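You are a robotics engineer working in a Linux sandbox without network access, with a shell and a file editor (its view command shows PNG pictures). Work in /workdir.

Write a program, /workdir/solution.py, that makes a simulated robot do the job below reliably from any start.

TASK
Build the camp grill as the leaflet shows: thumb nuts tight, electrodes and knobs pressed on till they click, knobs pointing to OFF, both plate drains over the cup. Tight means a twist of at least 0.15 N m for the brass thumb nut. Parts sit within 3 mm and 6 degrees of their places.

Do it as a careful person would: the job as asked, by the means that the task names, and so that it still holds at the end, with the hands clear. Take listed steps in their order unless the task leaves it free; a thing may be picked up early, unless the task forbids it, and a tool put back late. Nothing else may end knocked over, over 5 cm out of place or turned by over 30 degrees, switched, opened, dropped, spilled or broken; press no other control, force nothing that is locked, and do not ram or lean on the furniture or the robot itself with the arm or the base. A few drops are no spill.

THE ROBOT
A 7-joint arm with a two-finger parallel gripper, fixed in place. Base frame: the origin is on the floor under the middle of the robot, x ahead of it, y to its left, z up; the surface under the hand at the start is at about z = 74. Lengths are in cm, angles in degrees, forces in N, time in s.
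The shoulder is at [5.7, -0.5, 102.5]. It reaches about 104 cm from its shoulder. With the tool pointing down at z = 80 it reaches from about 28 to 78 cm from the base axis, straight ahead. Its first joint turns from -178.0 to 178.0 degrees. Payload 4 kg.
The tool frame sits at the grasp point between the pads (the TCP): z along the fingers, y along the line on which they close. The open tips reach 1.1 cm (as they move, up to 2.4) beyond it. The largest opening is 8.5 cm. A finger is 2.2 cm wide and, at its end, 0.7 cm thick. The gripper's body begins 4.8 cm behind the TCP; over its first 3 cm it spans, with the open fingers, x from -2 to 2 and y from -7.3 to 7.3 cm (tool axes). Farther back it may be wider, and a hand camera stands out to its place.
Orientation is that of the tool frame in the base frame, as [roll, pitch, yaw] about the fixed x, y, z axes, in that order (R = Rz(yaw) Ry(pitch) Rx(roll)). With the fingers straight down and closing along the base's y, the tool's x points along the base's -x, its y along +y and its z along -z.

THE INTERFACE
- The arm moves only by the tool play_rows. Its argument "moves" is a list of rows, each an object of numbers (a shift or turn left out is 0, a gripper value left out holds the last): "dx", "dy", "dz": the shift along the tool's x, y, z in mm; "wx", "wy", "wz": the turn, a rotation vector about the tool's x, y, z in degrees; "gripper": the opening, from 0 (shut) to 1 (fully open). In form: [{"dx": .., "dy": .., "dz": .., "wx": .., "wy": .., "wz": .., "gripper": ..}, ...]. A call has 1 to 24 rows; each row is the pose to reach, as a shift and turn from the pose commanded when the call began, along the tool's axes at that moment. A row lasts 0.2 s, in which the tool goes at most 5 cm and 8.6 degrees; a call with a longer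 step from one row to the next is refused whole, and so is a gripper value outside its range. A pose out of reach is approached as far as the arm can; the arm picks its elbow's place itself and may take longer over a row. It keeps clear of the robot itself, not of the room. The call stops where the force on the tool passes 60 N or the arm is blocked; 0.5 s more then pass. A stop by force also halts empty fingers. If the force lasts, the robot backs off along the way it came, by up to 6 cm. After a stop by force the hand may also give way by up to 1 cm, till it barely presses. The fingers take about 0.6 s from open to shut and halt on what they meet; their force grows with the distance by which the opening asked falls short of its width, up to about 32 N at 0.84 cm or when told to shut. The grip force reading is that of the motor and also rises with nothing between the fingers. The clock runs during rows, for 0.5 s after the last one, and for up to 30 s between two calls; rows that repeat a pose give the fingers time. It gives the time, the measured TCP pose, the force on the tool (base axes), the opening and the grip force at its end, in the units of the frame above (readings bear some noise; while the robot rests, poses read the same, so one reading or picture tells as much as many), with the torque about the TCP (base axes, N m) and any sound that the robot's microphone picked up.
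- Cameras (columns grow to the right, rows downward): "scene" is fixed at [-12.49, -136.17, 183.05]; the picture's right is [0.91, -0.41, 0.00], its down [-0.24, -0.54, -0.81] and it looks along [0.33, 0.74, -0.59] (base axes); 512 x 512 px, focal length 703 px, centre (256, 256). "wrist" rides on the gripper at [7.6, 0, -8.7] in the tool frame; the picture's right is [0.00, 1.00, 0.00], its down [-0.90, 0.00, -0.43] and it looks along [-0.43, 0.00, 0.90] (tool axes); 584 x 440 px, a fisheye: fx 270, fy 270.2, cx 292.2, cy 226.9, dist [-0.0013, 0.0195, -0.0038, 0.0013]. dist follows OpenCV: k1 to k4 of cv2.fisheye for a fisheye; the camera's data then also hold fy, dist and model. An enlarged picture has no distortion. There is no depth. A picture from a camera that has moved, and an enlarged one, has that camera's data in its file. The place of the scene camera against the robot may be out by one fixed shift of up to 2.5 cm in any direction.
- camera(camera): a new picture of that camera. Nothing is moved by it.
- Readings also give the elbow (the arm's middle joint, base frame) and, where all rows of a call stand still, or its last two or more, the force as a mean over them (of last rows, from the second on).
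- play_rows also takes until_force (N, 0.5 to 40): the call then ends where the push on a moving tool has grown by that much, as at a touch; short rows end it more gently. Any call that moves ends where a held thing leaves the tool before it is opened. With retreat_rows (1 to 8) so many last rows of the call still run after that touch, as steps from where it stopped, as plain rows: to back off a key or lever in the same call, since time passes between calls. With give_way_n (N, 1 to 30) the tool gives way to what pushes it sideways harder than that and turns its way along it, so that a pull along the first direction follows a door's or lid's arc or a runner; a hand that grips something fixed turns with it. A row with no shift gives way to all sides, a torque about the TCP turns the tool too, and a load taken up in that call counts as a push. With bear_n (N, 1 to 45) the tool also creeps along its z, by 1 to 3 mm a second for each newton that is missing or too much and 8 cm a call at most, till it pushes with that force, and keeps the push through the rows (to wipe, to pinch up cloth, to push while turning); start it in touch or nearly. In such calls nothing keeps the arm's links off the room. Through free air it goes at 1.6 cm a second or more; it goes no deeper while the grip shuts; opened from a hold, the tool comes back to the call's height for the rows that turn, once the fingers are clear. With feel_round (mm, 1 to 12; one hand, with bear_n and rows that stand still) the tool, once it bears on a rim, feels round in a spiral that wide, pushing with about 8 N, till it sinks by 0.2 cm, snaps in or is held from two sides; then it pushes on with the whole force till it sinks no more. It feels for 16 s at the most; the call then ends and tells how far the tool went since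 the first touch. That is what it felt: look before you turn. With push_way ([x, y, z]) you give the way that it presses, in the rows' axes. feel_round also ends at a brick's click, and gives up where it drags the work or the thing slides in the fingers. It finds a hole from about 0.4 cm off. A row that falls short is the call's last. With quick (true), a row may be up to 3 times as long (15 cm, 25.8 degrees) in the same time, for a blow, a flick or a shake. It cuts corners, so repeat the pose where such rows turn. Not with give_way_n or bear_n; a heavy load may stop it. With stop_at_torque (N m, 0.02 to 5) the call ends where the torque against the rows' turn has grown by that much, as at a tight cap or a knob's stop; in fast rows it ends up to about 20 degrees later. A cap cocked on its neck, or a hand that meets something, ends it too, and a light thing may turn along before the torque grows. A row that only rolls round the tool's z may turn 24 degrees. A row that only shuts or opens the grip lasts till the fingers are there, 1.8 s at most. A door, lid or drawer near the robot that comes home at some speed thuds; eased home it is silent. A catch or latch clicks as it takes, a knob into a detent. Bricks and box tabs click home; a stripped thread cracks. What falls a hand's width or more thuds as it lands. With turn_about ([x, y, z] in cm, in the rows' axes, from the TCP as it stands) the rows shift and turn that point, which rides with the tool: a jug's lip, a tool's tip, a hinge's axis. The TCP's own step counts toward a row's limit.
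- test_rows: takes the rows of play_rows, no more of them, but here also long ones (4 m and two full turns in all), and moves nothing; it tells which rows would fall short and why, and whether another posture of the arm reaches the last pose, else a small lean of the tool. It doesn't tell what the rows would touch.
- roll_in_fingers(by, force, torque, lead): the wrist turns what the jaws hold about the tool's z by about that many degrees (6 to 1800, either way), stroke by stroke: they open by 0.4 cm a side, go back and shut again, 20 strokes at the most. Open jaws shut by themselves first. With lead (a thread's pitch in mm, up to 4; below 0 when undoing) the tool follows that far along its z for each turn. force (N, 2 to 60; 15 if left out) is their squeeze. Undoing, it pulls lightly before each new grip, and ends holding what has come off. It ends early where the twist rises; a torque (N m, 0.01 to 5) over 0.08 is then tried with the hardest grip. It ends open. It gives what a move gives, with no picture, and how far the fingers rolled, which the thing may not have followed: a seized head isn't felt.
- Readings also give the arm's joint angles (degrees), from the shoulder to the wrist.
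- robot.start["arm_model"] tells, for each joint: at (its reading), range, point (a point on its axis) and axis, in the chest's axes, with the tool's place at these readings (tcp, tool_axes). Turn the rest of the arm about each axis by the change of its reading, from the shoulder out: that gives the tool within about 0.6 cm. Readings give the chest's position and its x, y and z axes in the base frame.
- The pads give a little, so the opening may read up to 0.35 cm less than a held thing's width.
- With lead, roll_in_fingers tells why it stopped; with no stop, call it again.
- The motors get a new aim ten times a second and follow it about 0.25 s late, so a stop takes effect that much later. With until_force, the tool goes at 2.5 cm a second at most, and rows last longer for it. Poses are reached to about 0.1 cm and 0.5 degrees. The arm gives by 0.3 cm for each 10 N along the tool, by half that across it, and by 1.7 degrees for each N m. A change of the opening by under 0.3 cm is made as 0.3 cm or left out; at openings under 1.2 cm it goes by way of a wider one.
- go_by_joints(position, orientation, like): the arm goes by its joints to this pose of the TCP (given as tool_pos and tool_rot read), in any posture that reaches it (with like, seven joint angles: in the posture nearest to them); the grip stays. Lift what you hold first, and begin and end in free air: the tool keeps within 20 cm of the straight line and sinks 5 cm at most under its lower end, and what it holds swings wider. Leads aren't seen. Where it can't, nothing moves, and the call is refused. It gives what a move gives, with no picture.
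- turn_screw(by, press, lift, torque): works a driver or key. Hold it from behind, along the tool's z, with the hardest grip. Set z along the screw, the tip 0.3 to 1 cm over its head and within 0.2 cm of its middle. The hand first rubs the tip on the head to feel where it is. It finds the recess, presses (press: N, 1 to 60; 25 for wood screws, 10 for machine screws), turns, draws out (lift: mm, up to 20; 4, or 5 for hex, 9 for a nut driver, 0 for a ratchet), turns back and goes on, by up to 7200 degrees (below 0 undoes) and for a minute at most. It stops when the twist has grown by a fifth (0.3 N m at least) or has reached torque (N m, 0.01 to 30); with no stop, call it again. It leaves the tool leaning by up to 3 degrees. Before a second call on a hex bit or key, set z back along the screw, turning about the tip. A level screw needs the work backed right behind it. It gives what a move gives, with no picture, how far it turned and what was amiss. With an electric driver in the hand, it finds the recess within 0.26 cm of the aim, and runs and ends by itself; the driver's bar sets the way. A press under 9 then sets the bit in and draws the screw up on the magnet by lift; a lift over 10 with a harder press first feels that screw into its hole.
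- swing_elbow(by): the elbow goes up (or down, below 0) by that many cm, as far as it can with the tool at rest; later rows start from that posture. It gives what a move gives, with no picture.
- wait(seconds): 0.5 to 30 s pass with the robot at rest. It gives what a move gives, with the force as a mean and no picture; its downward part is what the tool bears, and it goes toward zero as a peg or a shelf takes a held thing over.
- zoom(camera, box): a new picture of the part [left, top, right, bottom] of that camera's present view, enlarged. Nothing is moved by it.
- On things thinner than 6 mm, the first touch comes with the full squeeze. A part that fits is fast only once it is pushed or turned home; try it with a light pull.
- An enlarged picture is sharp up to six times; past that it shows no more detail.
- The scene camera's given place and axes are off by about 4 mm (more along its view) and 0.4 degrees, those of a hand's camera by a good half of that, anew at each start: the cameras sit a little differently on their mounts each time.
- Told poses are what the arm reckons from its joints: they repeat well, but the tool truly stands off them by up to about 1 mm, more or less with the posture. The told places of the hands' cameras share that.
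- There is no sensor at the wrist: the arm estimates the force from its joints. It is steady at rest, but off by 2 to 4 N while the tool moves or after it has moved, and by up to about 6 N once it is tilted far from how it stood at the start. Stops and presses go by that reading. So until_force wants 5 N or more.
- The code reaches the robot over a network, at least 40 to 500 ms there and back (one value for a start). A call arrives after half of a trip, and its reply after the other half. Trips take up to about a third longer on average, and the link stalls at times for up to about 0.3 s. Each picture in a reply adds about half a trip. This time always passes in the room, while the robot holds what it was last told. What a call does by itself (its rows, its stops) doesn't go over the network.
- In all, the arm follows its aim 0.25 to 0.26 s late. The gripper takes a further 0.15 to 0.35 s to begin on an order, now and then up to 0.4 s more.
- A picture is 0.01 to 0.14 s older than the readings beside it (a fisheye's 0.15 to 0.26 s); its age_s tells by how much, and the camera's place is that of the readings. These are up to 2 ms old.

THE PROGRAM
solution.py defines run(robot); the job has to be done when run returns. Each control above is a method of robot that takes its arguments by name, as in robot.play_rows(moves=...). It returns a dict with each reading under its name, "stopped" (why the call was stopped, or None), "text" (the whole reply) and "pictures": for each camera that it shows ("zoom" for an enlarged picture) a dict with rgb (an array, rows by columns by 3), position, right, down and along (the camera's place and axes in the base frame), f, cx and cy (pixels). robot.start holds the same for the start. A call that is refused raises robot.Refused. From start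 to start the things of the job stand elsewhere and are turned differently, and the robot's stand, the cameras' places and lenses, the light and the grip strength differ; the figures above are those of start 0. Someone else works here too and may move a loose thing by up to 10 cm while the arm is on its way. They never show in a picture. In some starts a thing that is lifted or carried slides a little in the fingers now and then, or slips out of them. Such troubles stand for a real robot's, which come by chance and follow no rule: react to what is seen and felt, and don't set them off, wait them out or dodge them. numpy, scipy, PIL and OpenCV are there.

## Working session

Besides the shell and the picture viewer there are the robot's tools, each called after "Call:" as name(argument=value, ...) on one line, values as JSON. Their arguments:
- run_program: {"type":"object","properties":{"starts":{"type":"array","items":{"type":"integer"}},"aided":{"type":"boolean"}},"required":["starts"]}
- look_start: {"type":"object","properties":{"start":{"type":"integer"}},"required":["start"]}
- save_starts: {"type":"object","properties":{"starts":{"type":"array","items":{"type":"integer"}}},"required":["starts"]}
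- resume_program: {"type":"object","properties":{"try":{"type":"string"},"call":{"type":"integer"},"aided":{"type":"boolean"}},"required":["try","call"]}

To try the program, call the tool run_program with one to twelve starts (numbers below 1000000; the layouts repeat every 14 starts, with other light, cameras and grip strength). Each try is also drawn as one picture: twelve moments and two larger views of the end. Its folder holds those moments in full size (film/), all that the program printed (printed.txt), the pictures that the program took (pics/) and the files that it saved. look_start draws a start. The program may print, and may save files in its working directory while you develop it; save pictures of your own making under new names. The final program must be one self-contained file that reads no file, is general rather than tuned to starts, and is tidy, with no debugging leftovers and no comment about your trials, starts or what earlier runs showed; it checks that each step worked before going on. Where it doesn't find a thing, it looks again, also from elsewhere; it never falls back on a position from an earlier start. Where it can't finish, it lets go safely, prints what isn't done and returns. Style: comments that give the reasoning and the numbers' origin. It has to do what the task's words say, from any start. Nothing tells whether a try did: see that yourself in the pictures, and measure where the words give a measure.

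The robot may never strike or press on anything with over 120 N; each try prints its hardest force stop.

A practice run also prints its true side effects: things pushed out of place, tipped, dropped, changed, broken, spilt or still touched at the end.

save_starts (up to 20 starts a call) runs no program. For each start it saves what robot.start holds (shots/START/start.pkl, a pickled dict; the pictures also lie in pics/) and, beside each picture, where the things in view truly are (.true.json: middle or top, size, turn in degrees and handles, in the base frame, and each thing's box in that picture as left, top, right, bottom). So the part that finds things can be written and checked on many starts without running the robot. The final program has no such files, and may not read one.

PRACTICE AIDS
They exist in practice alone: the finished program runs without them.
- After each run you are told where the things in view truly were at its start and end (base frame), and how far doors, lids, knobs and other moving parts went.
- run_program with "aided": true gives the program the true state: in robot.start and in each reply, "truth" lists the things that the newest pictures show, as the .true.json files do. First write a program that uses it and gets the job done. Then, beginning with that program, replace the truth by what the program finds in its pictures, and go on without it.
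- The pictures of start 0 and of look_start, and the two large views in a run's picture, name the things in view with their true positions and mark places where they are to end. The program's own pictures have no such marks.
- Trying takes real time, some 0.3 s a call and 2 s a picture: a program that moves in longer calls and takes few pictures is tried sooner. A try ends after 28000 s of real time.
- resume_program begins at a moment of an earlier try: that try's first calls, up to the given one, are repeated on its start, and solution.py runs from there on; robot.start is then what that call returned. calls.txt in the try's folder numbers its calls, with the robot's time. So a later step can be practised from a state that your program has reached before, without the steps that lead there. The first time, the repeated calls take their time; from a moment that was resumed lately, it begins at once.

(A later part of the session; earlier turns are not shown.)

View /workdir/pics/m.jpg

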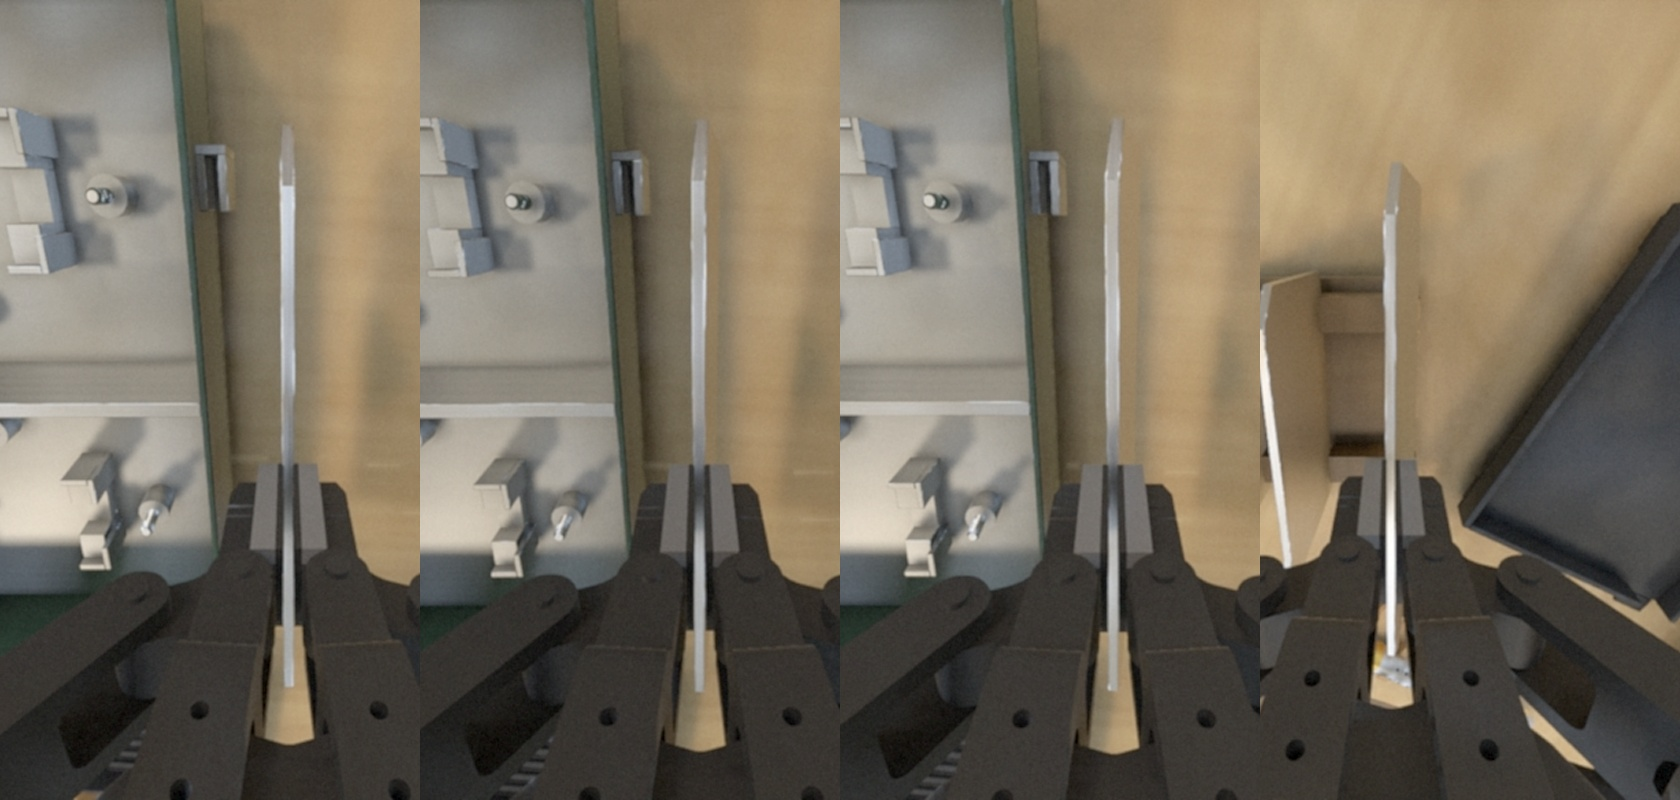

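```bash
cd /workdir && wc -l src/* && cat src/i_job*
```

```text
   417 src/a_geometry.py
   159 src/b_shapes.py
   176 src/c_arm.py
   318 src/d_finder.py
   196 src/e_world.py
   193 src/f_plans.py
   188 src/g_search.py
   210 src/h_fallen.py
   671 src/i_job.py
    17 src/z_run.py
  2545 total


# ---------------------------------------------------------------- getting about, and looking

def calibrate(shape, T, pictures):
    """Finds the wrist camera's error on its mount, along with the pose of a shape seen with the hand turned several ways."""
    freedom = np.diag([0.3, 0.3, 0.3, 0, 0, 1])[[0, 1, 2, 5]]
    spread = np.r_[np.ones(4), [0.15] * 3, [0.2] * 3]  # the mount is off by some 2.5 mm and 0.25 degrees in all
    mount, so_far = np.eye(4), np.zeros(10)
    for width in (6, 4, 2.5, 1.6, 1.3, 1.3):
        pivot = apply(T, shape.middle)
        found = [Edges(shape, T, picture, 0.5, 1500) for picture in pictures]
        jacobians = [np.c_[e.motion(pivot) @ freedom.T, -e.motion(e.picture.eye) @ in_axes(e.picture.pose, np.eye(6)).T] for e in found]
        step = settle(found, jacobians, spread, 0 * spread, so_far, (width, width, 0.8 * width, 0.8 * width))
        so_far += step
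        T, mount = moved(T, step[:4] @ freedom, pivot), mount @ moved(np.eye(4), step[4:], np.zeros(3))
        for picture in pictures:
            picture.mount = mount
    return T, mount


def around(points, margin):
    """The corners of an upright box round these points."""
    points = np.reshape(points, (-1, 3))
    return np.array(list(itertools.product(*zip(points.min(0) - margin, points.max(0) + margin))))


TABLE = 74.0  # the table's height as told, used until it is measured
WHOLE_TABLE = (-40, -100), (120, 110)
# What a part may be mistaken for from afar: itself with its ends swapped, or a burner on the table for one in its cradle.
DOUBLES = {'electrode': [turned(np.eye(4), rot(EY, 180), 0.9 * EZ)], 'knob': [flat_pose(0, 0, 0, 180)],
           'burner': [pose(rot(EX, 4 * s), 0.58 * s * EZ) for s in (-1, 1)],
           **{kind: [flat_pose(0, 1.23, 0, 180)] for kind in ('flat plate', 'ribbed plate')}}


class Scout:
    """Moves the hand about the table, with or without a load, and keeps the picture of the world up to date."""

    def __init__(self, robot):
        self.arm = Arm(robot)
        self.model = self.arm.model
        self.mishaps = Trouble, robot.Refused, ValueError  # the last comes from fits to pictures that show too little
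        self.world = None
        self.held = self.in_hand = None  # the part in the fingers, and its pose in the tool's frame

    def load(self):
        return np.zeros((0, 3)) if self.held is None else apply(self.in_hand, thing_cloud(self.held.kind))

    def hover(self, T, opening, least=HOVER):
        """The pose over T at which the hand and its load are 1.5 cm clear of all that is below."""
        points = np.r_[WRIST_CLOUD, finger_cloud(round(opening, 1)), self.load()]
        return shifted(T, EZ * max(least, min(14, 1.6 - self.world.relief(self.held).above(apply(T, points), 1.6))))

    def in_reach(self, T):
        """T itself, or else the nearest pose at its height that the arm can take."""
        outward = towards(heading(T[:3, 3] - self.model.column))
        poses = [shifted(T, by * outward) for by in sorted(range(-12, 7), key=abs)]
        return next((other for other in poses if self.model.ease(other) > 0), T)

    def travel(self, T, opening=None):
        path = route(self.model, self.world.relief(self.held), self.arm.pose, self.in_reach(T), max(self.arm.width, opening or 0), self.load())
        self.arm.follow(path, 1.0 if self.held is None else 0.5, opening)
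        self.arm.raise_elbow()

    def rise(self, least):
        """Straight up till the hand is clear, as far as the arm reaches."""
        poses = [between(self.arm.pose, self.hover(self.arm.pose, self.arm.width, least), t) for t in np.linspace(1, 0, 15)]
        self.arm.go(next((T for T in poses if self.model.ease(T) > -5), poses[-1]), 0.4, strict=False)

    def swing(self, polar):
        """A move by the joints, high over all that stands on the table; a wide one is split, as it has to stay near a straight line."""
        here = self.model.polar(self.arm.pose)
        for v in np.linspace(here, polar, int(abs(polar[0] - here[0]) / 70) + 2)[1:]:
            for further in (0, 7, 14):  # with the elbow further ahead there is more room round the robot's own stand
                try:
                    self.arm.reset(self.model.from_polar(v + (0, further, 0, 0, 0, 0)))
                    break
                except self.arm.robot.Refused:
                    log('refused', v, further, sys.exc_info()[1])
                    continue

    def stand_by(self):
        """To a high pose with the elbow well ahead; with the elbow over the shoulder, rows of poses can wind the first joint to its stop."""
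        self.swing([self.model.polar(self.arm.pose)[0], 48, TABLE + 30, 0, 0, 0])

    def locate(self, thing, T, pictures, freedom, pivot=None):
        """Fits a thing to fresh pictures, minding that the hand and the things near it hide some of it."""
        if self.held:
            self.held.pose = self.arm.pose @ self.in_hand
        others = [(other.shape, other.pose, 0.03) for other in self.world.things
                  if other not in thing.parts and np.linalg.norm((other.middle - T[:3, 3])[:2]) < 15 + other.shape.radius]
        for picture in pictures:
            picture.blockers[1:] = others
        return fit(thing.shape, T, pictures, freedom, pivot)

    def locate_widening(self, thing, T, pictures, freedoms, pivot=None, good=0.45):
        """Tries the wider of two freedoms only where the narrow one fits poorly; in a good fit half or more of the edges show."""
        narrow = self.locate(thing, T, pictures, freedoms[0], pivot)
        wide = self.locate(thing, T, pictures, freedoms[1], pivot) if narrow[1] < good else narrow
        return wide if wide[1] > narrow[1] + 0.05 else narrow

    def pictures_of(self, thing):
        """A close picture from where the hand is. A guard is edge on from there, so a second one is taken from its side."""
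        pictures = [self.arm.look(around(thing.corners, 1.5 if 'plate' in thing.kind else 0.8))]
        if 'guard' in thing.kind:
            side = thing.pose[:3, 1] * np.sign(thing.pose[:2, 1] @ (self.model.column - thing.middle)[:2])
            self.travel(self.hover(shifted(self.arm.pose, 7 * side * [1, 1, 0]), self.arm.width, 0))
            pictures.append(self.arm.look(around(thing.corners, 0.8)))
        return pictures

    def sweep(self, middle):
        """Eight pictures in a fan round this bearing, by turns of the near and of the far half of the table."""
        pictures = []
        for i, bearing in enumerate(np.linspace(-63, 63, 8) * (1 if self.model.polar(self.arm.pose)[0] < middle else -1)):
            self.swing([middle + bearing, *((38, TABLE + 33, 0, 0), (52, TABLE + 33, 0, -25))[i % 2], 0])
            pictures.append(self.arm.look())
        return pictures

    def survey(self):
        """Finds the box, calibrates the camera on it, and lists the kit."""
        arm, start = self.arm, self.arm.robot.start
        pictures = [Picture(data) for data in start['pictures'].values()]
        first = Overview(pictures, *WHOLE_TABLE, TABLE, wood_colour(pictures[:1])).candidates('box', 1)
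        here = self.model.polar(arm.pose)
        middle = heading(first[0][1][:3, 3] - self.model.column) if first else here[0]
        self.swing([here[0], 42, TABLE + 36, 0, 0, 70 * np.sign(start['joint angles'][6])])
        pictures = []
        for bearing in (middle, middle + 27, middle - 27):
            pictures += self.sweep(bearing)
            wood = wood_colour(pictures)
            score, box = (recognise(Overview(pictures, *WHOLE_TABLE, TABLE, wood), 'box', 1) or [(0, None)])[0]
            if score > LIKELY['box']:
                break
        else:
            raise Trouble('the fire box is not to be seen')
        box.pose = fit(box.shape, box.pose, best_views(pictures, box, 4), np.diag([0.4, 0.4, 0.8, 0, 0, 1])[[0, 1, 2, 5]])[0]
        self.calibrate(box)
        for picture in pictures:
            picture.mount = arm.mount
        overview = Overview(pictures, *WHOLE_TABLE, box.pose[2, 3], wood)
        self.world = World(box, wood, overview)
        self.world.take_stock(overview)
        self.stand_by()

    def calibrate(self, box):
        arm, middle, pictures = self.arm, apply(box.pose, (0, 0, 5)), []
        bearing = heading(middle - self.model.column)
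        for turn, lean in ((-120, 0), (0, -25), (120, 0), (0, 0)):
            R = rot(EZ, bearing) @ rot(EY, lean) @ hand_down(turn)
            eye = middle - (36 if lean else 33) * R @ rot(EY, -12) @ EZ  # 12 degrees off the tool's axis is the middle of the free view
            self.swing(self.model.polar(pose(R, eye - R @ arm.camera[:3, 3])))
            pictures.append(arm.look(box.corners))
        box.pose = fit(box.shape, box.pose, pictures, on_table(0.3, 1))[0]
        box.pose, arm.mount = calibrate(box.shape, box.pose, pictures)
        # The pads stand about 1 mm off the told pose, and it is they that have to meet the parts.
        arm.grip(3.0)
        pads = pads_shape(arm.width)
        picture = arm.look(apply(arm.pose, pads.corners))
        picture.blockers = []
        T, shown = fit(pads, arm.pose, [picture], np.diag([0.2, 0.2, 0.2, 0, 0, 0])[:3], keep=lambda p: (p[:, 0] > 0.6) | (abs(p[:, 1]) < 1.75))
        if shown > 0.3:
            # Along the fingers, though, it is the camera that is in doubt, as it has seen the box only from above.
            deep = (inv(arm.told) @ T)[2, 3]
            arm.mount, box.pose = shifted(arm.mount, -deep * arm.camera[2, :3]), shifted(box.pose, deep * EZ)
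            arm.aim = T @ flat_pose(0, 0, -deep)
            arm.offset = inv(arm.told) @ arm.aim
        log('mount', arm.mount[:3, 3], rotvec(arm.mount), 'pads', arm.offset[:3, 3], shown, 'box', box.pose[:3, 3], heading(box.pose[:3, 0]))

    def views(self, point, span):
        """Three pictures of all within `span` of a point: from over it and from either side, and the closer the smaller the span."""
        bearing, reach = self.model.polar(pose(hand_down(0), point))[:2]
        radius, pictures = np.clip(reach - 7, 28, 62), []
        for side in (-1, 0, 1):
            T = self.model.from_polar([bearing + side * np.degrees((4 + 0.4 * span) / (radius + 7)), radius, point[2] + 5 + 0.9 * span, 0,
                                       -np.clip(1.2 * (reach - radius), 0, 40), 0])
            self.travel(self.hover(T, FULL_OPENING, 0), FULL_OPENING)
            pictures.append(self.arm.look(np.concatenate([circle(*point[:2], point[2] + z, span) for z in (-1, 2)])))
        return pictures

    def examine(self, thing, span=1.5):
        """Finds how a part lies that may lie any way, from three close pictures; if it is not there, it is struck off."""
        world = self.world
        pictures = self.views(thing.middle, thing.shape.radius + span)
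        world.lose(thing)
        evidence, seen = (search(thing.kind, pictures, world, thing.middle, span, thing.pose) or [(0, thing)])[0]
        log('examine', thing.kind, evidence, seen.middle, seen.middle - thing.middle, 'tilt', angle(seen.pose[:3, 2], EZ))
        # A part scores 0.3 or more, even half hidden, and clutter about 0.1; where a look or a grab came to nothing, more is asked.
        if evidence < 0.2 + 0.06 * world.doubt(seen):
            world.misses.append(thing.middle)
            raise Trouble(f'the {thing.kind} is not where it was')
        thing.pose = steadied(seen)
        world.things.append(thing)

    def look_round(self, kind, point):
        """The likeliest few places of a part within about 15 cm of a point."""
        point, likely = np.r_[point[:2], self.world.level + 1], []
        for evidence, thing in search(kind, self.views(point, 17), self.world, point, 15):
            log('wide', kind, point[:2], evidence, thing.middle)
            if evidence > 0.09 + 0.15 * self.world.doubt(thing) and all(np.linalg.norm(thing.middle - other.middle) > 2 for other in likely):
                likely.append(thing)
        return likely[:3]

    def look_over(self, kind, aside):
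        """Takes stock of the whole table again, from other places than before; returns what is new of a kind."""
        world, known = self.world, self.world.all(kind)
        self.travel(self.model.from_polar([self.model.polar(self.arm.pose)[0], 46, TABLE + 33, 0, 0, 0]), FULL_OPENING)
        pictures = self.sweep(heading(world.box.middle - self.model.column) + aside)
        self.stand_by()
        world.take_stock(Overview(pictures, *WHOLE_TABLE, world.level, world.wood))
        new = [thing for thing in world.all(kind) if thing not in known]
        world.things = [thing for thing in world.things if thing not in new]
        return new

    def muster(self, kind):
        """Hunts while a part of this kind is missing: patch by patch, ever further from where it was lost, and twice over the whole table."""
        world = self.world
        patches = [world.lost.get(kind, world.box.middle)]
        distances = np.linalg.norm((world.bare - patches[0])[:, :2], axis=1)
        for i in np.argsort(distances) if world.lacks(kind) else ():
            if np.linalg.norm((patches - world.bare[i])[:, :2], axis=1).min() > min(24, 10 + distances[i] / 4):
                patches.append(world.bare[i])
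        looks = [(self.look_round, patch) for patch in patches]
        first = int(kind in world.lost)
        for look, where in looks[:first] + [(self.look_over, 9)] + looks[first:8] + [(self.look_over, -9)] + looks[8:]:
            for thing in (self.attempt(look, kind, where) or []) if world.lacks(kind) else ():
                if world.lacks(kind):
                    thing.fallen, thing.mishaps = True, world.doubt(thing)
                    world.things.append(thing)
                    self.attempt(self.examine, thing)
        if world.lacks(kind):
            raise Trouble(f'a {kind} is not to be found')

    def attempt(self, look, *arguments):
        """Takes a look that may come to nothing."""
        try:
            return look(*arguments)
        except self.mishaps:
            log('no luck', sys.exc_info()[1])
            return None

    def find_box(self):
        box = self.world.box
        pictures = self.views(box.middle, 22)
        for score, seen in recognise(Overview(pictures, box.middle - 32, box.middle + 32, self.world.level, self.world.wood), 'box', 1):
            log('box again', score, (seen.pose - box.pose)[:3, 3])
            if score > LIKELY['box']:
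                self.world.shift(box, fit(self.world.assembly(box).shape, seen.pose, pictures, on_table(0.4, 2))[0])

    def inspect(self, thing):
        """Looks closely at a thing where it is thought to rest, and corrects its pose."""
        world, pictures = self.world, self.pictures_of(thing)
< truncated lines 264-405 >
...lf.rise(1.5)
        if heavy:
            self.weigh_up(self.arm.look(self.held_points()))
            self.rise(0)
        return True

    # ---- bringing

    def held_points(self):
        return apply(self.arm.pose @ self.in_hand, self.held.shape.corners)

    def weigh_up(self, picture, deeper=0.015):
        """Measures how the held part sits in the fingers: it may have slid along the pads, or turned between them."""
        thing, arm = self.held, self.arm
        pinch = np.array([0, 0, tip(arm.holding) - 0.8])
        if 'plate' in thing.kind:
            # A plate sags till its wall, 1.55 cm of which is in the grip, has wedged the pads apart.
            sag = np.degrees(max(0, arm.width - arm.holding) / 1.45)
            side = np.sign(apply(self.in_hand, thing.shape.middle)[1])
            self.in_hand, self.sag = turned(self.in_hand, rot(EX, side * (sag - self.sag)), pinch), sag
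        # One picture tells depth only by size, to about 1 mm; the height at which the part was taken is better known.
        twist, lean = np.array(TWIST.get(thing.kind, (1, 3, 0.7))), np.hypot(*(self.move.start @ self.move.grasp.pose)[:2, 2])
        spreads = [0.2, 0.04, deeper + 0.1 * lean, *twist], [0.6, 0.08, 0.4, *3 * twist]
        T, shown = self.locate_widening(thing, arm.pose @ self.in_hand, [picture], [in_axes(arm.pose, np.diag(x)) for x in spreads],
                                        apply(arm.pose, pinch), 0.75 if thing.kind in GUARDS else 0.45)
        log('in hand', apply(inv(arm.pose) @ T @ inv(self.in_hand), pinch) - pinch, rotvec(inv(arm.pose) @ T @ inv(self.in_hand)), shown, self.sag)
        if shown > 0.25:
            self.in_hand = inv(arm.pose) @ T

    def tool_for(self, place, above=0.0):
        return shifted(place @ inv(self.in_hand), above * EZ)

    def let_go(self, aside=np.zeros(3)):
        arm, thing = self.arm, self.held
        thing.pose, self.held = arm.pose @ self.in_hand, None
        arm.grip(arm.width + self.move.grasp.gap - self.move.grasp.width)
        if aside.any():
            arm.go(shifted(arm.pose, aside), 0.2)
        self.rise(4)

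    def seat(self, place, base):
        """Lowers the held part into its place; where it lands on a rim, it measures again and tries a little to one side."""
        arm, kind = self.arm, self.held.kind
        (entry, proud), local = SEATING[kind], inv(base.pose) @ place
        # Right over its slot, a guard would hide the clips. It also comes in higher, as one of its ends may hang low.
        outward = (kind in GUARDS) * (0.7 * EZ + 2.5 * place[:3, 1] * np.sign(place[:2, 1] @ (place[:2, 3] - base.middle[:2])))
        clear = entry + 0.5 + outward[2]
        for attempt, nudge in enumerate(NUDGES):
            arm.touch(shifted(self.tool_for(place, entry + 0.8), outward), 8)
            picture = arm.look(around(np.r_[self.held_points(), apply(place, self.held.shape.corners)], 1.5))
            self.weigh_up(picture, 0.1 if attempt else 0.015)
            place = self.sight(base, local, picture)
            aim = place @ flat_pose(*nudge, 0)
            arm.go(self.tool_for(aim, clear), 0.2)
            log('aim', nudge, (arm.pose - self.tool_for(aim))[:3, 3], rotvec(arm.pose @ inv(self.tool_for(aim))))
            arm.clicked = False
            height = arm.touch(self.tool_for(aim, -0.5), 5, 0.25) - 0.5
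            borne = arm.reply['stopped'] and height > -0.35
            log('landed', height, (arm.pose - self.tool_for(aim))[:2, 3], brief(arm))
            # A small part is held right over its hole, so it stands the push with which the hand feels round for that.
            if kind in PEGS and proud < height < entry + 0.35:
                arm.play([arm.aim] * 2, bear_n=9, feel_round=3, push_way=(-arm.aim[2, :3]).tolist())
                log('felt', (arm.pose - self.tool_for(aim))[:3, 3], brief(arm), arm.reply['text'].splitlines()[-1])
                height = (arm.pose - self.tool_for(aim))[2, 3]
                aim = shifted(aim, (arm.pose - self.tool_for(aim))[:3, 3] * (1, 1, 0))
            if height < proud and (borne or base.kind == 'block'):
                return aim
            arm.go(shifted(arm.aim, (clear - height) * EZ), 0.2)
        raise Trouble(f'the {kind} does not go into its place')

    def press_home(self):
        """Presses ever harder till the catch is heard; push fits take up to 30 N."""
        arm = self.arm
        for force in (10, 15, 21, 30):
            if not arm.clicked:
                start = arm.aim
                if not arm.push(shifted(start, -1.6 * EZ), force, 0.12):
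                    arm.go(start, 0.1)
                log('press', force, brief(arm))
        return arm.clicked

    def screw_on(self):
        """Runs the nut down in half turns till it is tight."""
        arm, nut = self.arm, self.held
        nut.pose, self.held = arm.pose @ self.in_hand, None
        centred = pose(hand_down(heading(arm.pose[:3, 0])), nut.pose[:3, 3] + (tip(2.1) + 0.95) * EZ)
        rolled = total = 0.0

        def roll(by, lead=0.0, **options):
            # Faster than 11 degrees a row, the last joint lags and the elbow swings out to make up for it.
            nonlocal rolled
            turns = np.linspace(0, by, int(abs(by) / 11) + 2)[1:]
            rows = [arm.aim @ flat_pose(0, 0, lead * turn / 360, turn) for turn in turns]
            goal = centred @ flat_pose(0, 0, PITCH * total / 360, rolled + by)
            stopped = arm.play(rows + [goal] * 2 * (lead == 0), **options)['stopped']
            rolled += by + wrap(heading((inv(goal) @ arm.pose)[:3, 0]))
            return stopped

        def resists():
            # The twist reading is too rough for 0.15 N m. But the lobes wedge the pads apart only from 0.25 N m on,
            # even in a weak grip, and that shows plainly in the opening.
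            widths = [arm.width]
            while len(widths) < 4 or (len(widths) < 9 and np.ptp(widths[-4:]) > 0.04):
                roll(8, PITCH)
                widths.append(arm.width)
                log('probe', brief(arm))
                if widths[-1] > min(widths) + 0.1:
                    return True
            return False

        while total < 3600:  # the thread has six turns
            arm.grip(3.2)
            roll(-60 * round((rolled + 75) / 60))  # back by whole lobes
            arm.grip(0)
            before = rolled
            stopped = roll(180, PITCH, stop_at_torque=0.25)
            log('stroke', total + rolled - before, brief(arm), arm.reply['joint angles'][2], (arm.pose - centred)[:3, 3])
            if (stopped or total > 1700) and resists():
                log('tight', total + rolled - before)
                arm.grip(3.2)
                self.rise(4)
                return True
            total += rolled - before
            nut.pose[2, 3] = arm.pose[2, 3] - tip(2.1) - 0.95
        raise Trouble('the nut does not get tight')

    def bring(self):
        """Carries the held part to the end of its move and sets it down there, still holding it."""
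        arm, (_, _, place, base) = self.arm, self.move
        self.travel(self.hover(self.tool_for(place), arm.width, 4))
        if base is None:
            arm.touch(self.tool_for(place, 1.2))
            self.weigh_up(arm.look(around(self.held_points(), 0.8)))
            arm.go(self.tool_for(place, 1.0), 0.2)
            arm.touch(self.tool_for(place, -0.15), 5, 0.25)
        else:
            self.move = self.move._replace(end=self.seat(place, base))
            if self.held.kind in GUARDS:
                # Left to itself, a guard topples across the 2 mm of play in its clips till its middle is 3 mm out.
                # Laid against one cheek, on the side to which it leans, it stays upright.
                arm.go(shifted(arm.aim, np.copysign(0.22, -place[2, 1]) * place[:3, 1]), 0.1)

    def sits(self, thing, local):
        """Checks by eye that a part that was let go has stayed in its place."""
        self.travel(self.hover(self.arm.pose, FULL_OPENING, 0), FULL_OPENING)
        pictures = self.pictures_of(thing)
        goal = self.sight(self.world.box, local, pictures[-1])
        spread = np.diag([0.2, 0.2, 0.25, 3, 3, 2])
        T, shown = self.locate_widening(thing, goal, pictures, [spread, 3 * spread])
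        thing.pose = self.world.box.pose @ local @ inv(goal) @ T
        log('check', thing.kind, (inv(goal) @ T)[:3, 3], rotvec(inv(goal) @ T), shown)
        if shown < 0.22:
            raise Trouble(f'the {thing.kind} has not stayed in its place')
        # The black sheets are seen less exactly; but a guard that misses a clip is 2 cm high at that end, and a plate on its foot 0.8 cm.
        risen = (apply(T, thing.shape.corners) - apply(goal, thing.shape.corners))[:, 2]
        if thing.kind in GUARDS:
            return near(goal, T, 1.1, 7) and abs(risen.mean()) < 0.55
        return near(goal, T, 0.6, 4) and risen.max() < 0.62 if 'plate' in thing.kind else near(goal, T, 0.33, 5)

    def fit_part(self, thing, place):
        """Brings a part to its place in the grill, in as many moves as that takes, and fastens it."""
        world = self.world
        for _ in range(8):
            goal = world.box.pose @ place
            (self.take_fallen if thing.fallen else self.take)(thing, goal)
            local = inv(world.box.pose) @ self.move.end
            # A part that is on its stud, socket or stem from an earlier try may be fast there already.
            fast = not self.lift()
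            if not fast:
                self.bring()
            elif thing.kind not in PEGS or np.linalg.norm((thing.pose - goal)[:3, 3]) > 1.2:
                self.let_go()
                raise Trouble(f'the {thing.kind} is stuck')
            elif thing.kind == 'knob':  # it has left OFF, and its stem with it
                self.arm.go(self.tool_for(self.move.end), 0.1)
            end, base = self.move[2:]
            if base is world.box and thing.kind == 'nut':
                done = self.screw_on()
            else:
                done = fast or base is world.box and (thing.kind not in PEGS or self.press_home())
                self.let_go(-RUN_UP * self.arm.pose[:3, 2] * (thing.fallen and base is None))
            thing.pose = shifted(end, (base.pose[2, 3] + BLOCK_TOP - end[2, 3]) * EZ) if base and base.kind == 'block' else end
            thing.fallen &= base is None
            if done and (thing.kind in ('nut', 'electrode') or self.sits(thing, local)):
                thing.placed = True
                return
        raise Trouble(f'the {thing.kind} will not stay in its place')

    # ---- the guards' rack

    def slide(self, rack, move):
        """Drags the rack over the table by a cheek, with the guards that stand in it."""
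        self.move, rack.pose = move, move.start
        self.travel(self.hover(rack.pose @ move.grasp.pose, FULL_OPENING), FULL_OPENING)
        self.inspect(rack)
        self.rack_home = rack.pose if self.rack_home is None else self.rack_home
        start, back = rack.pose, -0.8 * rack.pose[:3, 1]  # the fingers come down short of the guard, which leans
        self.close_on(rack, move.grasp, back)
        short = self.arm.touch(self.tool_for(move.end, 0.15), 15)
        log('slid', short, brief(self.arm))
        self.let_go(back)
        end, rack.pose = rack.pose, start
        self.world.shift(rack, flat_pose(*end[:2, 3], self.world.level, heading(end[:3, 0])))
        if short > 1.5:
            raise Trouble('the rack met something on its way')

    def return_rack(self):
        rack = self.target = self.world.all('rack')[0]
        for _ in range(4):
            self.slide(rack, way_home(self.world, self.model, rack, self.rack_home))
            self.inspect(rack)
            if any(near(rack.pose @ T, self.rack_home, 2, 10) for T in HALF_TURNS):
                return
        raise Trouble('the rack does not get back to its place')

    # ---- the steps, and what to do when one goes wrong

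    def free_hand(self):
        """Returns a held part to where it was taken from, or else lowers it onto what is below; then backs off."""
        arm = self.arm
        if arm.holding and self.held:
            try:
                self.move = self.move._replace(end=self.move.start, base=None)
                self.lift()
                self.bring()
            except self.mishaps:
                if arm.holding:
                    arm.touch(shifted(arm.pose, (self.world.level - self.held_points()[:, 2].min()) * EZ))
        if self.held and arm.holding:
            self.let_go()
        elif self.held:
            self.held.pose = arm.pose @ self.in_hand
            if self.held.kind in KIT:
                self.world.lose(self.held)
            self.held = None
        arm.grip(max(arm.width + 0.9, 2.2))
        self.rise(HOVER)
        if abs(arm.reply['joint angles'][2]) > 50 or self.model.ease(arm.pose) < 0:
            self.rise(TABLE + 30 - arm.pose[2, 3])
            self.stand_by()

    def persist(self, kinds, action, *arguments):
        """Carries out an action on parts of these kinds; after a mishap it frees the hand, looks again and starts afresh."""
        world = self.world
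        for tries_left in reversed(range(TRIES)):
            for kind in kinds:
                self.muster(kind)
            self.target, doubt = None, world.doubt(world.box)
            try:
                return action(*arguments)
            except self.mishaps:
                log('TROUBLE', sys.exc_info()[1], brief(self.arm))
                if not tries_left:
                    raise
                self.attempt(self.free_hand)
                if self.target:
                    self.target.fallen, self.target.mishaps = True, self.target.mishaps + 1
                if world.doubt(world.box) > doubt:
                    self.attempt(self.find_box)

    def fill_one(self, places):
        """Fits a part to one of these places, and strikes that off."""
        world = self.world
        pairs = pair_up(world, self.model, places)
        # A guard can only be drawn out straight up, so a rack beyond that reach is slid nearer.
        if any(cost >= 99 and thing in world.racked() for cost, thing, _ in pairs) and not any(thing.fallen for _, thing, _ in pairs):
            rack = world.all('rack')[0]
            self.slide(rack, nearer_place(world, self.model, rack, world.racked()))
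            pairs = pair_up(world, self.model, places)

        def rank(pair):
            # A fallen part may be in the way. Else the easiest goes first and makes room for its neighbour; but only the first plate
            # has both side walls free, and the long guard is best carried while the others are not yet up.
            cost, thing, _ = pair
            return not thing.fallen, cost >= 99, thing.kind != 'back guard', -cost if 'plate' in thing.kind else cost

        _, self.target, i = min(pairs, key=rank)
        self.fit_part(self.target, places[i][1])
        del places[i]
```

```bash
cd /workdir; cat build.py
```

```text
import sys,glob,re
src=''.join(open(f).read() for f in sorted(glob.glob('/workdir/src/[a-z]_*.py')))
if sys.argv[1]=='dev':
    src+=open('/workdir/probe_part.py').read()+f'CFG={sys.argv[2] if sys.argv[2:] else {}}\n'
else:
    src=re.sub(r'^ *log\(.*\n','',src,flags=re.M)
compile(src,'solution.py','exec'); open('/workdir/solution.py','w').write(src); print(len(src.splitlines()),'lines')
```

```bash
cd /workdir && sed -n 260,410p src/i_job.py; cat src/z_run.py
```

```text
        signs = [signs_shown(Thing(thing.kind, T), coloured(pictures, world.wood)) if 'plate' in thing.kind else 1 for T, _ in fits]
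        T, shown = fits[np.argmax(np.multiply(signs, [shown for _, shown in fits]))]
        log('fits', [shown for _, shown in fits], signs)
        log('inspect', thing.kind, (T - thing.pose)[:3, 3], rotvec(T @ inv(thing.pose)), shown)
        # A thing that has been found again in the same place is there, however faint its edges.
        if shown < (0.22 if world.doubt(thing) else 0.35):
            world.misses.append(thing.middle)
            raise Trouble(f'the {thing.kind} is not where it was')
        thing.pose = T
        # A full cradle hardly shows from afar; but a burner that lies high tells where it is, but for which of two notches.
        if thing.kind == 'burner' and 1.2 < thing.middle[2] - world.level < 1.8:
            world.things = [other for other in world.things if other.kind != 'cradle']
            cradle = Thing('cradle', flat_pose(*T[:2, 3], world.level, heading(T[:3, 0])))
            fits = [self.locate(cradle, cradle.pose @ flat_pose(x, -1.66, 0), pictures, on_table(0.15, 0.5)) for x in (-2.5, 2.5)]
            log('cradle', [(T[:2, 3], shown) for T, shown in fits])
            cradle.pose = max(fits, key=lambda x: x[1])[0]
            world.things.append(cradle)

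    def sight(self, base, local, picture):
        """Measures the box or the block round a place on it, with the arm as it stands now; returns where that place is."""
        place = base.pose @ local
        spreads = (0.15, 0.15, 0.05, 0, 0, 0.15 if base.kind == 'box' else 1.5), (0.7, 0.7, 0.05, 0, 0, 2.5)
        narrow, wide = (np.diag(x)[[0, 1, 2, 5]] for x in spreads)
        # With so many parallel edges, even a wrong fit may reach 0.55.
        T, shown = self.locate_widening(self.world.assembly(base), base.pose, [picture], [narrow, wide], place[:3, 3], 0.65)
        log('sight', (T @ local - place)[:3, 3], rotvec(inv(base.pose) @ T)[2], shown)
        if shown < 0.22:
            self.world.misses.append(base.middle)
            raise Trouble(f'the {base.kind} is not where it was')
        if not near(T @ local, place, 0.3, 1):  # more than the arm's own errors: it has been pushed
            self.world.shift(base, T)
        # The parts have some play in the box, so the last word is with its own edges.
        return self.locate(base, T, [picture], 0.5 * narrow, place[:3, 3])[0] @ local


# ---------------------------------------------------------------- the job

# For each part: how far over its place it first meets the box, and the most by which it may stand proud once it is in.
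# Nuts rest on their thread, and electrodes and knobs on their catch; each limit lies half way to the lowest wrong landing.
# A guard that has entered its clips may be askew in the fingers, and rights itself once it is let go.
SEATING = {'burner': (1.6, 0.35), 'nut': (1.2, 0.95), 'electrode': (1.3, 0.6), 'tent': (0.6, 0.3), 'knob': (1.4, 0.85), 'cup': (2.1, 0.6),
           'flat plate': (0.8, 0.4), 'ribbed plate': (0.8, 0.4), 'back guard': (2.0, 1.6), 'side guard': (2.0, 1.6)}
# The fits have about 1 mm of play a side, so aims 1.2 mm apart cannot all miss.
NUDGES = [(0, 0)] * 2 + [tuple(r * towards(a)[:2]) for r, turns in ((0.12, (90, 270, 0, 180)), (0.22, range(45, 405, 45))) for a in turns]
PEGS = ('nut', 'electrode', 'knob')
PITCH = 0.08  # of the studs' M5 thread
TRIES = 10
# How far a part may be turned in the fingers about the tool's axes (degrees): the pads fix two of the turns of most.
TWIST = {'burner': (1, 3, 0.7), 'nut': (1, 3, 6), 'flat plate': (4, 2, 0.5), 'ribbed plate': (4, 2, 0.5),
         'back guard': (0.4, 0.7, 0.4), 'side guard': (0.4, 0.7, 0.4)}


class Job(Scout):
    def __init__(self, robot):
        super().__init__(robot)
        self.move = None  # the move under way
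        self.target = None  # the part that it is for
        self.rack_home = None  # where the guards' rack stood, if it had to be moved
        self.sag = 0.0

    # ---- taking

    def close_on(self, thing, grasp, aside=np.zeros(3)):
        """Comes down round a thing, or else to one side of it and then in, and grips it."""
        arm, T = self.arm, thing.pose @ grasp.pose
        self.travel(self.hover(shifted(T, aside), FULL_OPENING, HOVER - aside[2]), grasp.gap)
        # A heavy plate needs the whole height of its wall in the grip: there the pads go on till they touch.
        deeper, way = 0.5 * ('plate' in thing.kind), unit(-aside) if aside.any() else -EZ
        short = arm.touch(shifted(T, aside)) if aside.any() else 0
        if short < 0.3:
            short = arm.touch(shifted(T, deeper * way)) - deeper
        log('down', short, (arm.pose - T)[:3, 3])
        if short > 0.3:
            raise Trouble(f'the fingers met something on their way to the {thing.kind}')
        missed_by = (inv(arm.pose) @ T)[:3, 3] * (1, 0, 1)
        arm.grip(0)
        log('width', arm.width, arm.reply['gripper_force'])
        if abs(arm.width - grasp.width) > min(0.2 + 0.1 * grasp.width, 0.45, 0.7 * grasp.width if arm.width < grasp.width else 1):
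            self.world.misses += [thing.middle] * (arm.width < 0.1)
            raise Trouble(f'the fingers missed the {thing.kind}')
        arm.holding, self.held, self.in_hand, self.sag = arm.width, thing, shifted(inv(grasp.pose), missed_by), 0.0

    def take(self, thing, goal):
        """Picks a thing up for the first move toward its goal."""
        seen_from = None
        for _ in range(3):
            moves = plan(self.world, self.model, thing, goal)[1]
            if not moves:
                raise Trouble(f'the hand cannot get at the {thing.kind}')
            self.move, thing.pose = moves[0], moves[0].start
            T = thing.pose @ self.move.grasp.pose
            if seen_from is not None and near(T, seen_from, 2, 20):
                break
            log('take', thing.kind, [GRASPS[thing.kind].index(m.grasp) for m in moves], self.model.polar(T), '->', self.model.polar(self.move.end @ self.move.grasp.pose))
            self.travel(self.hover(T, FULL_OPENING), FULL_OPENING)
            seen_from = T
            self.inspect(thing)
        self.close_on(thing, self.move.grasp)

    def draw(self, thing, path, opening, share):
        """Presses on a thing and draws it along by about a share of the hand's way; returns how far it may then be from its pose."""
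        arm = self.arm
        self.travel(self.hover(path[0], opening, 4), opening)
        arm.touch(shifted(path[0], -EZ), 6, 0.3)
        start = arm.pose
        arm.drag(path)
        log('drawn', opening, self.model.polar(path[0]), (path[-1] - path[0])[:3, 3], rotvec(path[-1] @ inv(path[0])), 'got', (arm.pose - start)[:3, 3], rotvec(arm.pose @ inv(start)), brief(arm))
        thing.pose, thing.mishaps = between(thing.pose, arm.pose @ inv(start) @ thing.pose, share), thing.mishaps + 1
        self.rise(4)
        return 1.5 + (1.05 - share) * np.linalg.norm((arm.pose - start)[:2, 3])

    def take_fallen(self, thing, goal):
        """Picks up a part that may lie any way; one that the hand cannot get round is first drawn into the open."""
        world, span = self.world, 1.5
        for _ in range(9 if thing.kind in GUARDS else 4):
            self.examine(thing, span)
            moves = plan(world, self.model, thing, goal)[1] or righting(world, self.model, thing)
            if moves:
                self.move, thing.pose = moves[0], moves[0].start
                T = thing.pose @ self.move.grasp.pose
                log('take fallen', thing.kind, type(self.move.grasp).__name__, self.move.grasp.width, self.model.polar(T), '->', self.model.polar(self.move.end @ self.move.grasp.pose), 'tilt', angle(self.move.end[:3, 2], EZ))
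                return self.close_on(thing, self.move.grasp, -RUN_UP * T[:3, 2])
            path = tow(world, self.model, thing, goal)
            span = self.draw(thing, path, FULL_OPENING, 1.0) if path else self.draw(thing, shove(world, self.model, thing), 0.0, 0.5)
        raise Trouble(f'the hand cannot get at the {thing.kind}')

    def lift(self):
        """Lifts the held part clear; returns False if it does not give to a light pull."""
        heavy = 'plate' in self.held.kind  # a plate weighs 5 N
        start = self.arm.aim
        if self.arm.touch(shifted(start, 1.5 * EZ), 14 if heavy else 8, 0.4) > 0.6:
            self.arm.touch(start)
            return False
        self.rise(1.5)
        if heavy:
            self.weigh_up(self.arm.look(self.held_points()))
            self.rise(0)
        return True

    # ---- bringing

    def held_points(self):
        return apply(self.arm.pose @ self.in_hand, self.held.shape.corners)

    def weigh_up(self, picture, deeper=0.015):
        """Measures how the held part sits in the fingers: it may have slid along the pads, or turned between them."""
        thing, arm = self.held, self.arm
        pinch = np.array([0, 0, tip(arm.holding) - 0.8])
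        if 'plate' in thing.kind:
            # A plate sags till its wall, 1.55 cm of which is in the grip, has wedged the pads apart.
            sag = np.degrees(max(0, arm.width - arm.holding) / 1.45)


def run(robot):
    job, open_places = Job(robot), {step: list(places) for step, places in STEPS.items()}
    try:
        job.survey()
        for places in open_places.values():
            while places:
                job.persist(dict(places), job.fill_one, places)
        if job.rack_home is not None:
            job.persist((), job.return_rack)
        job.rise(12)
        print('The grill is built.')
    except Exception as trouble:  # whatever it is, the hand has to be made safe
        print(f'Stopped, as {trouble}. Not done:', '; '.join(step for step, places in open_places.items() if places) or 'rack put back')
        if job.world:
            job.attempt(job.free_hand)
```

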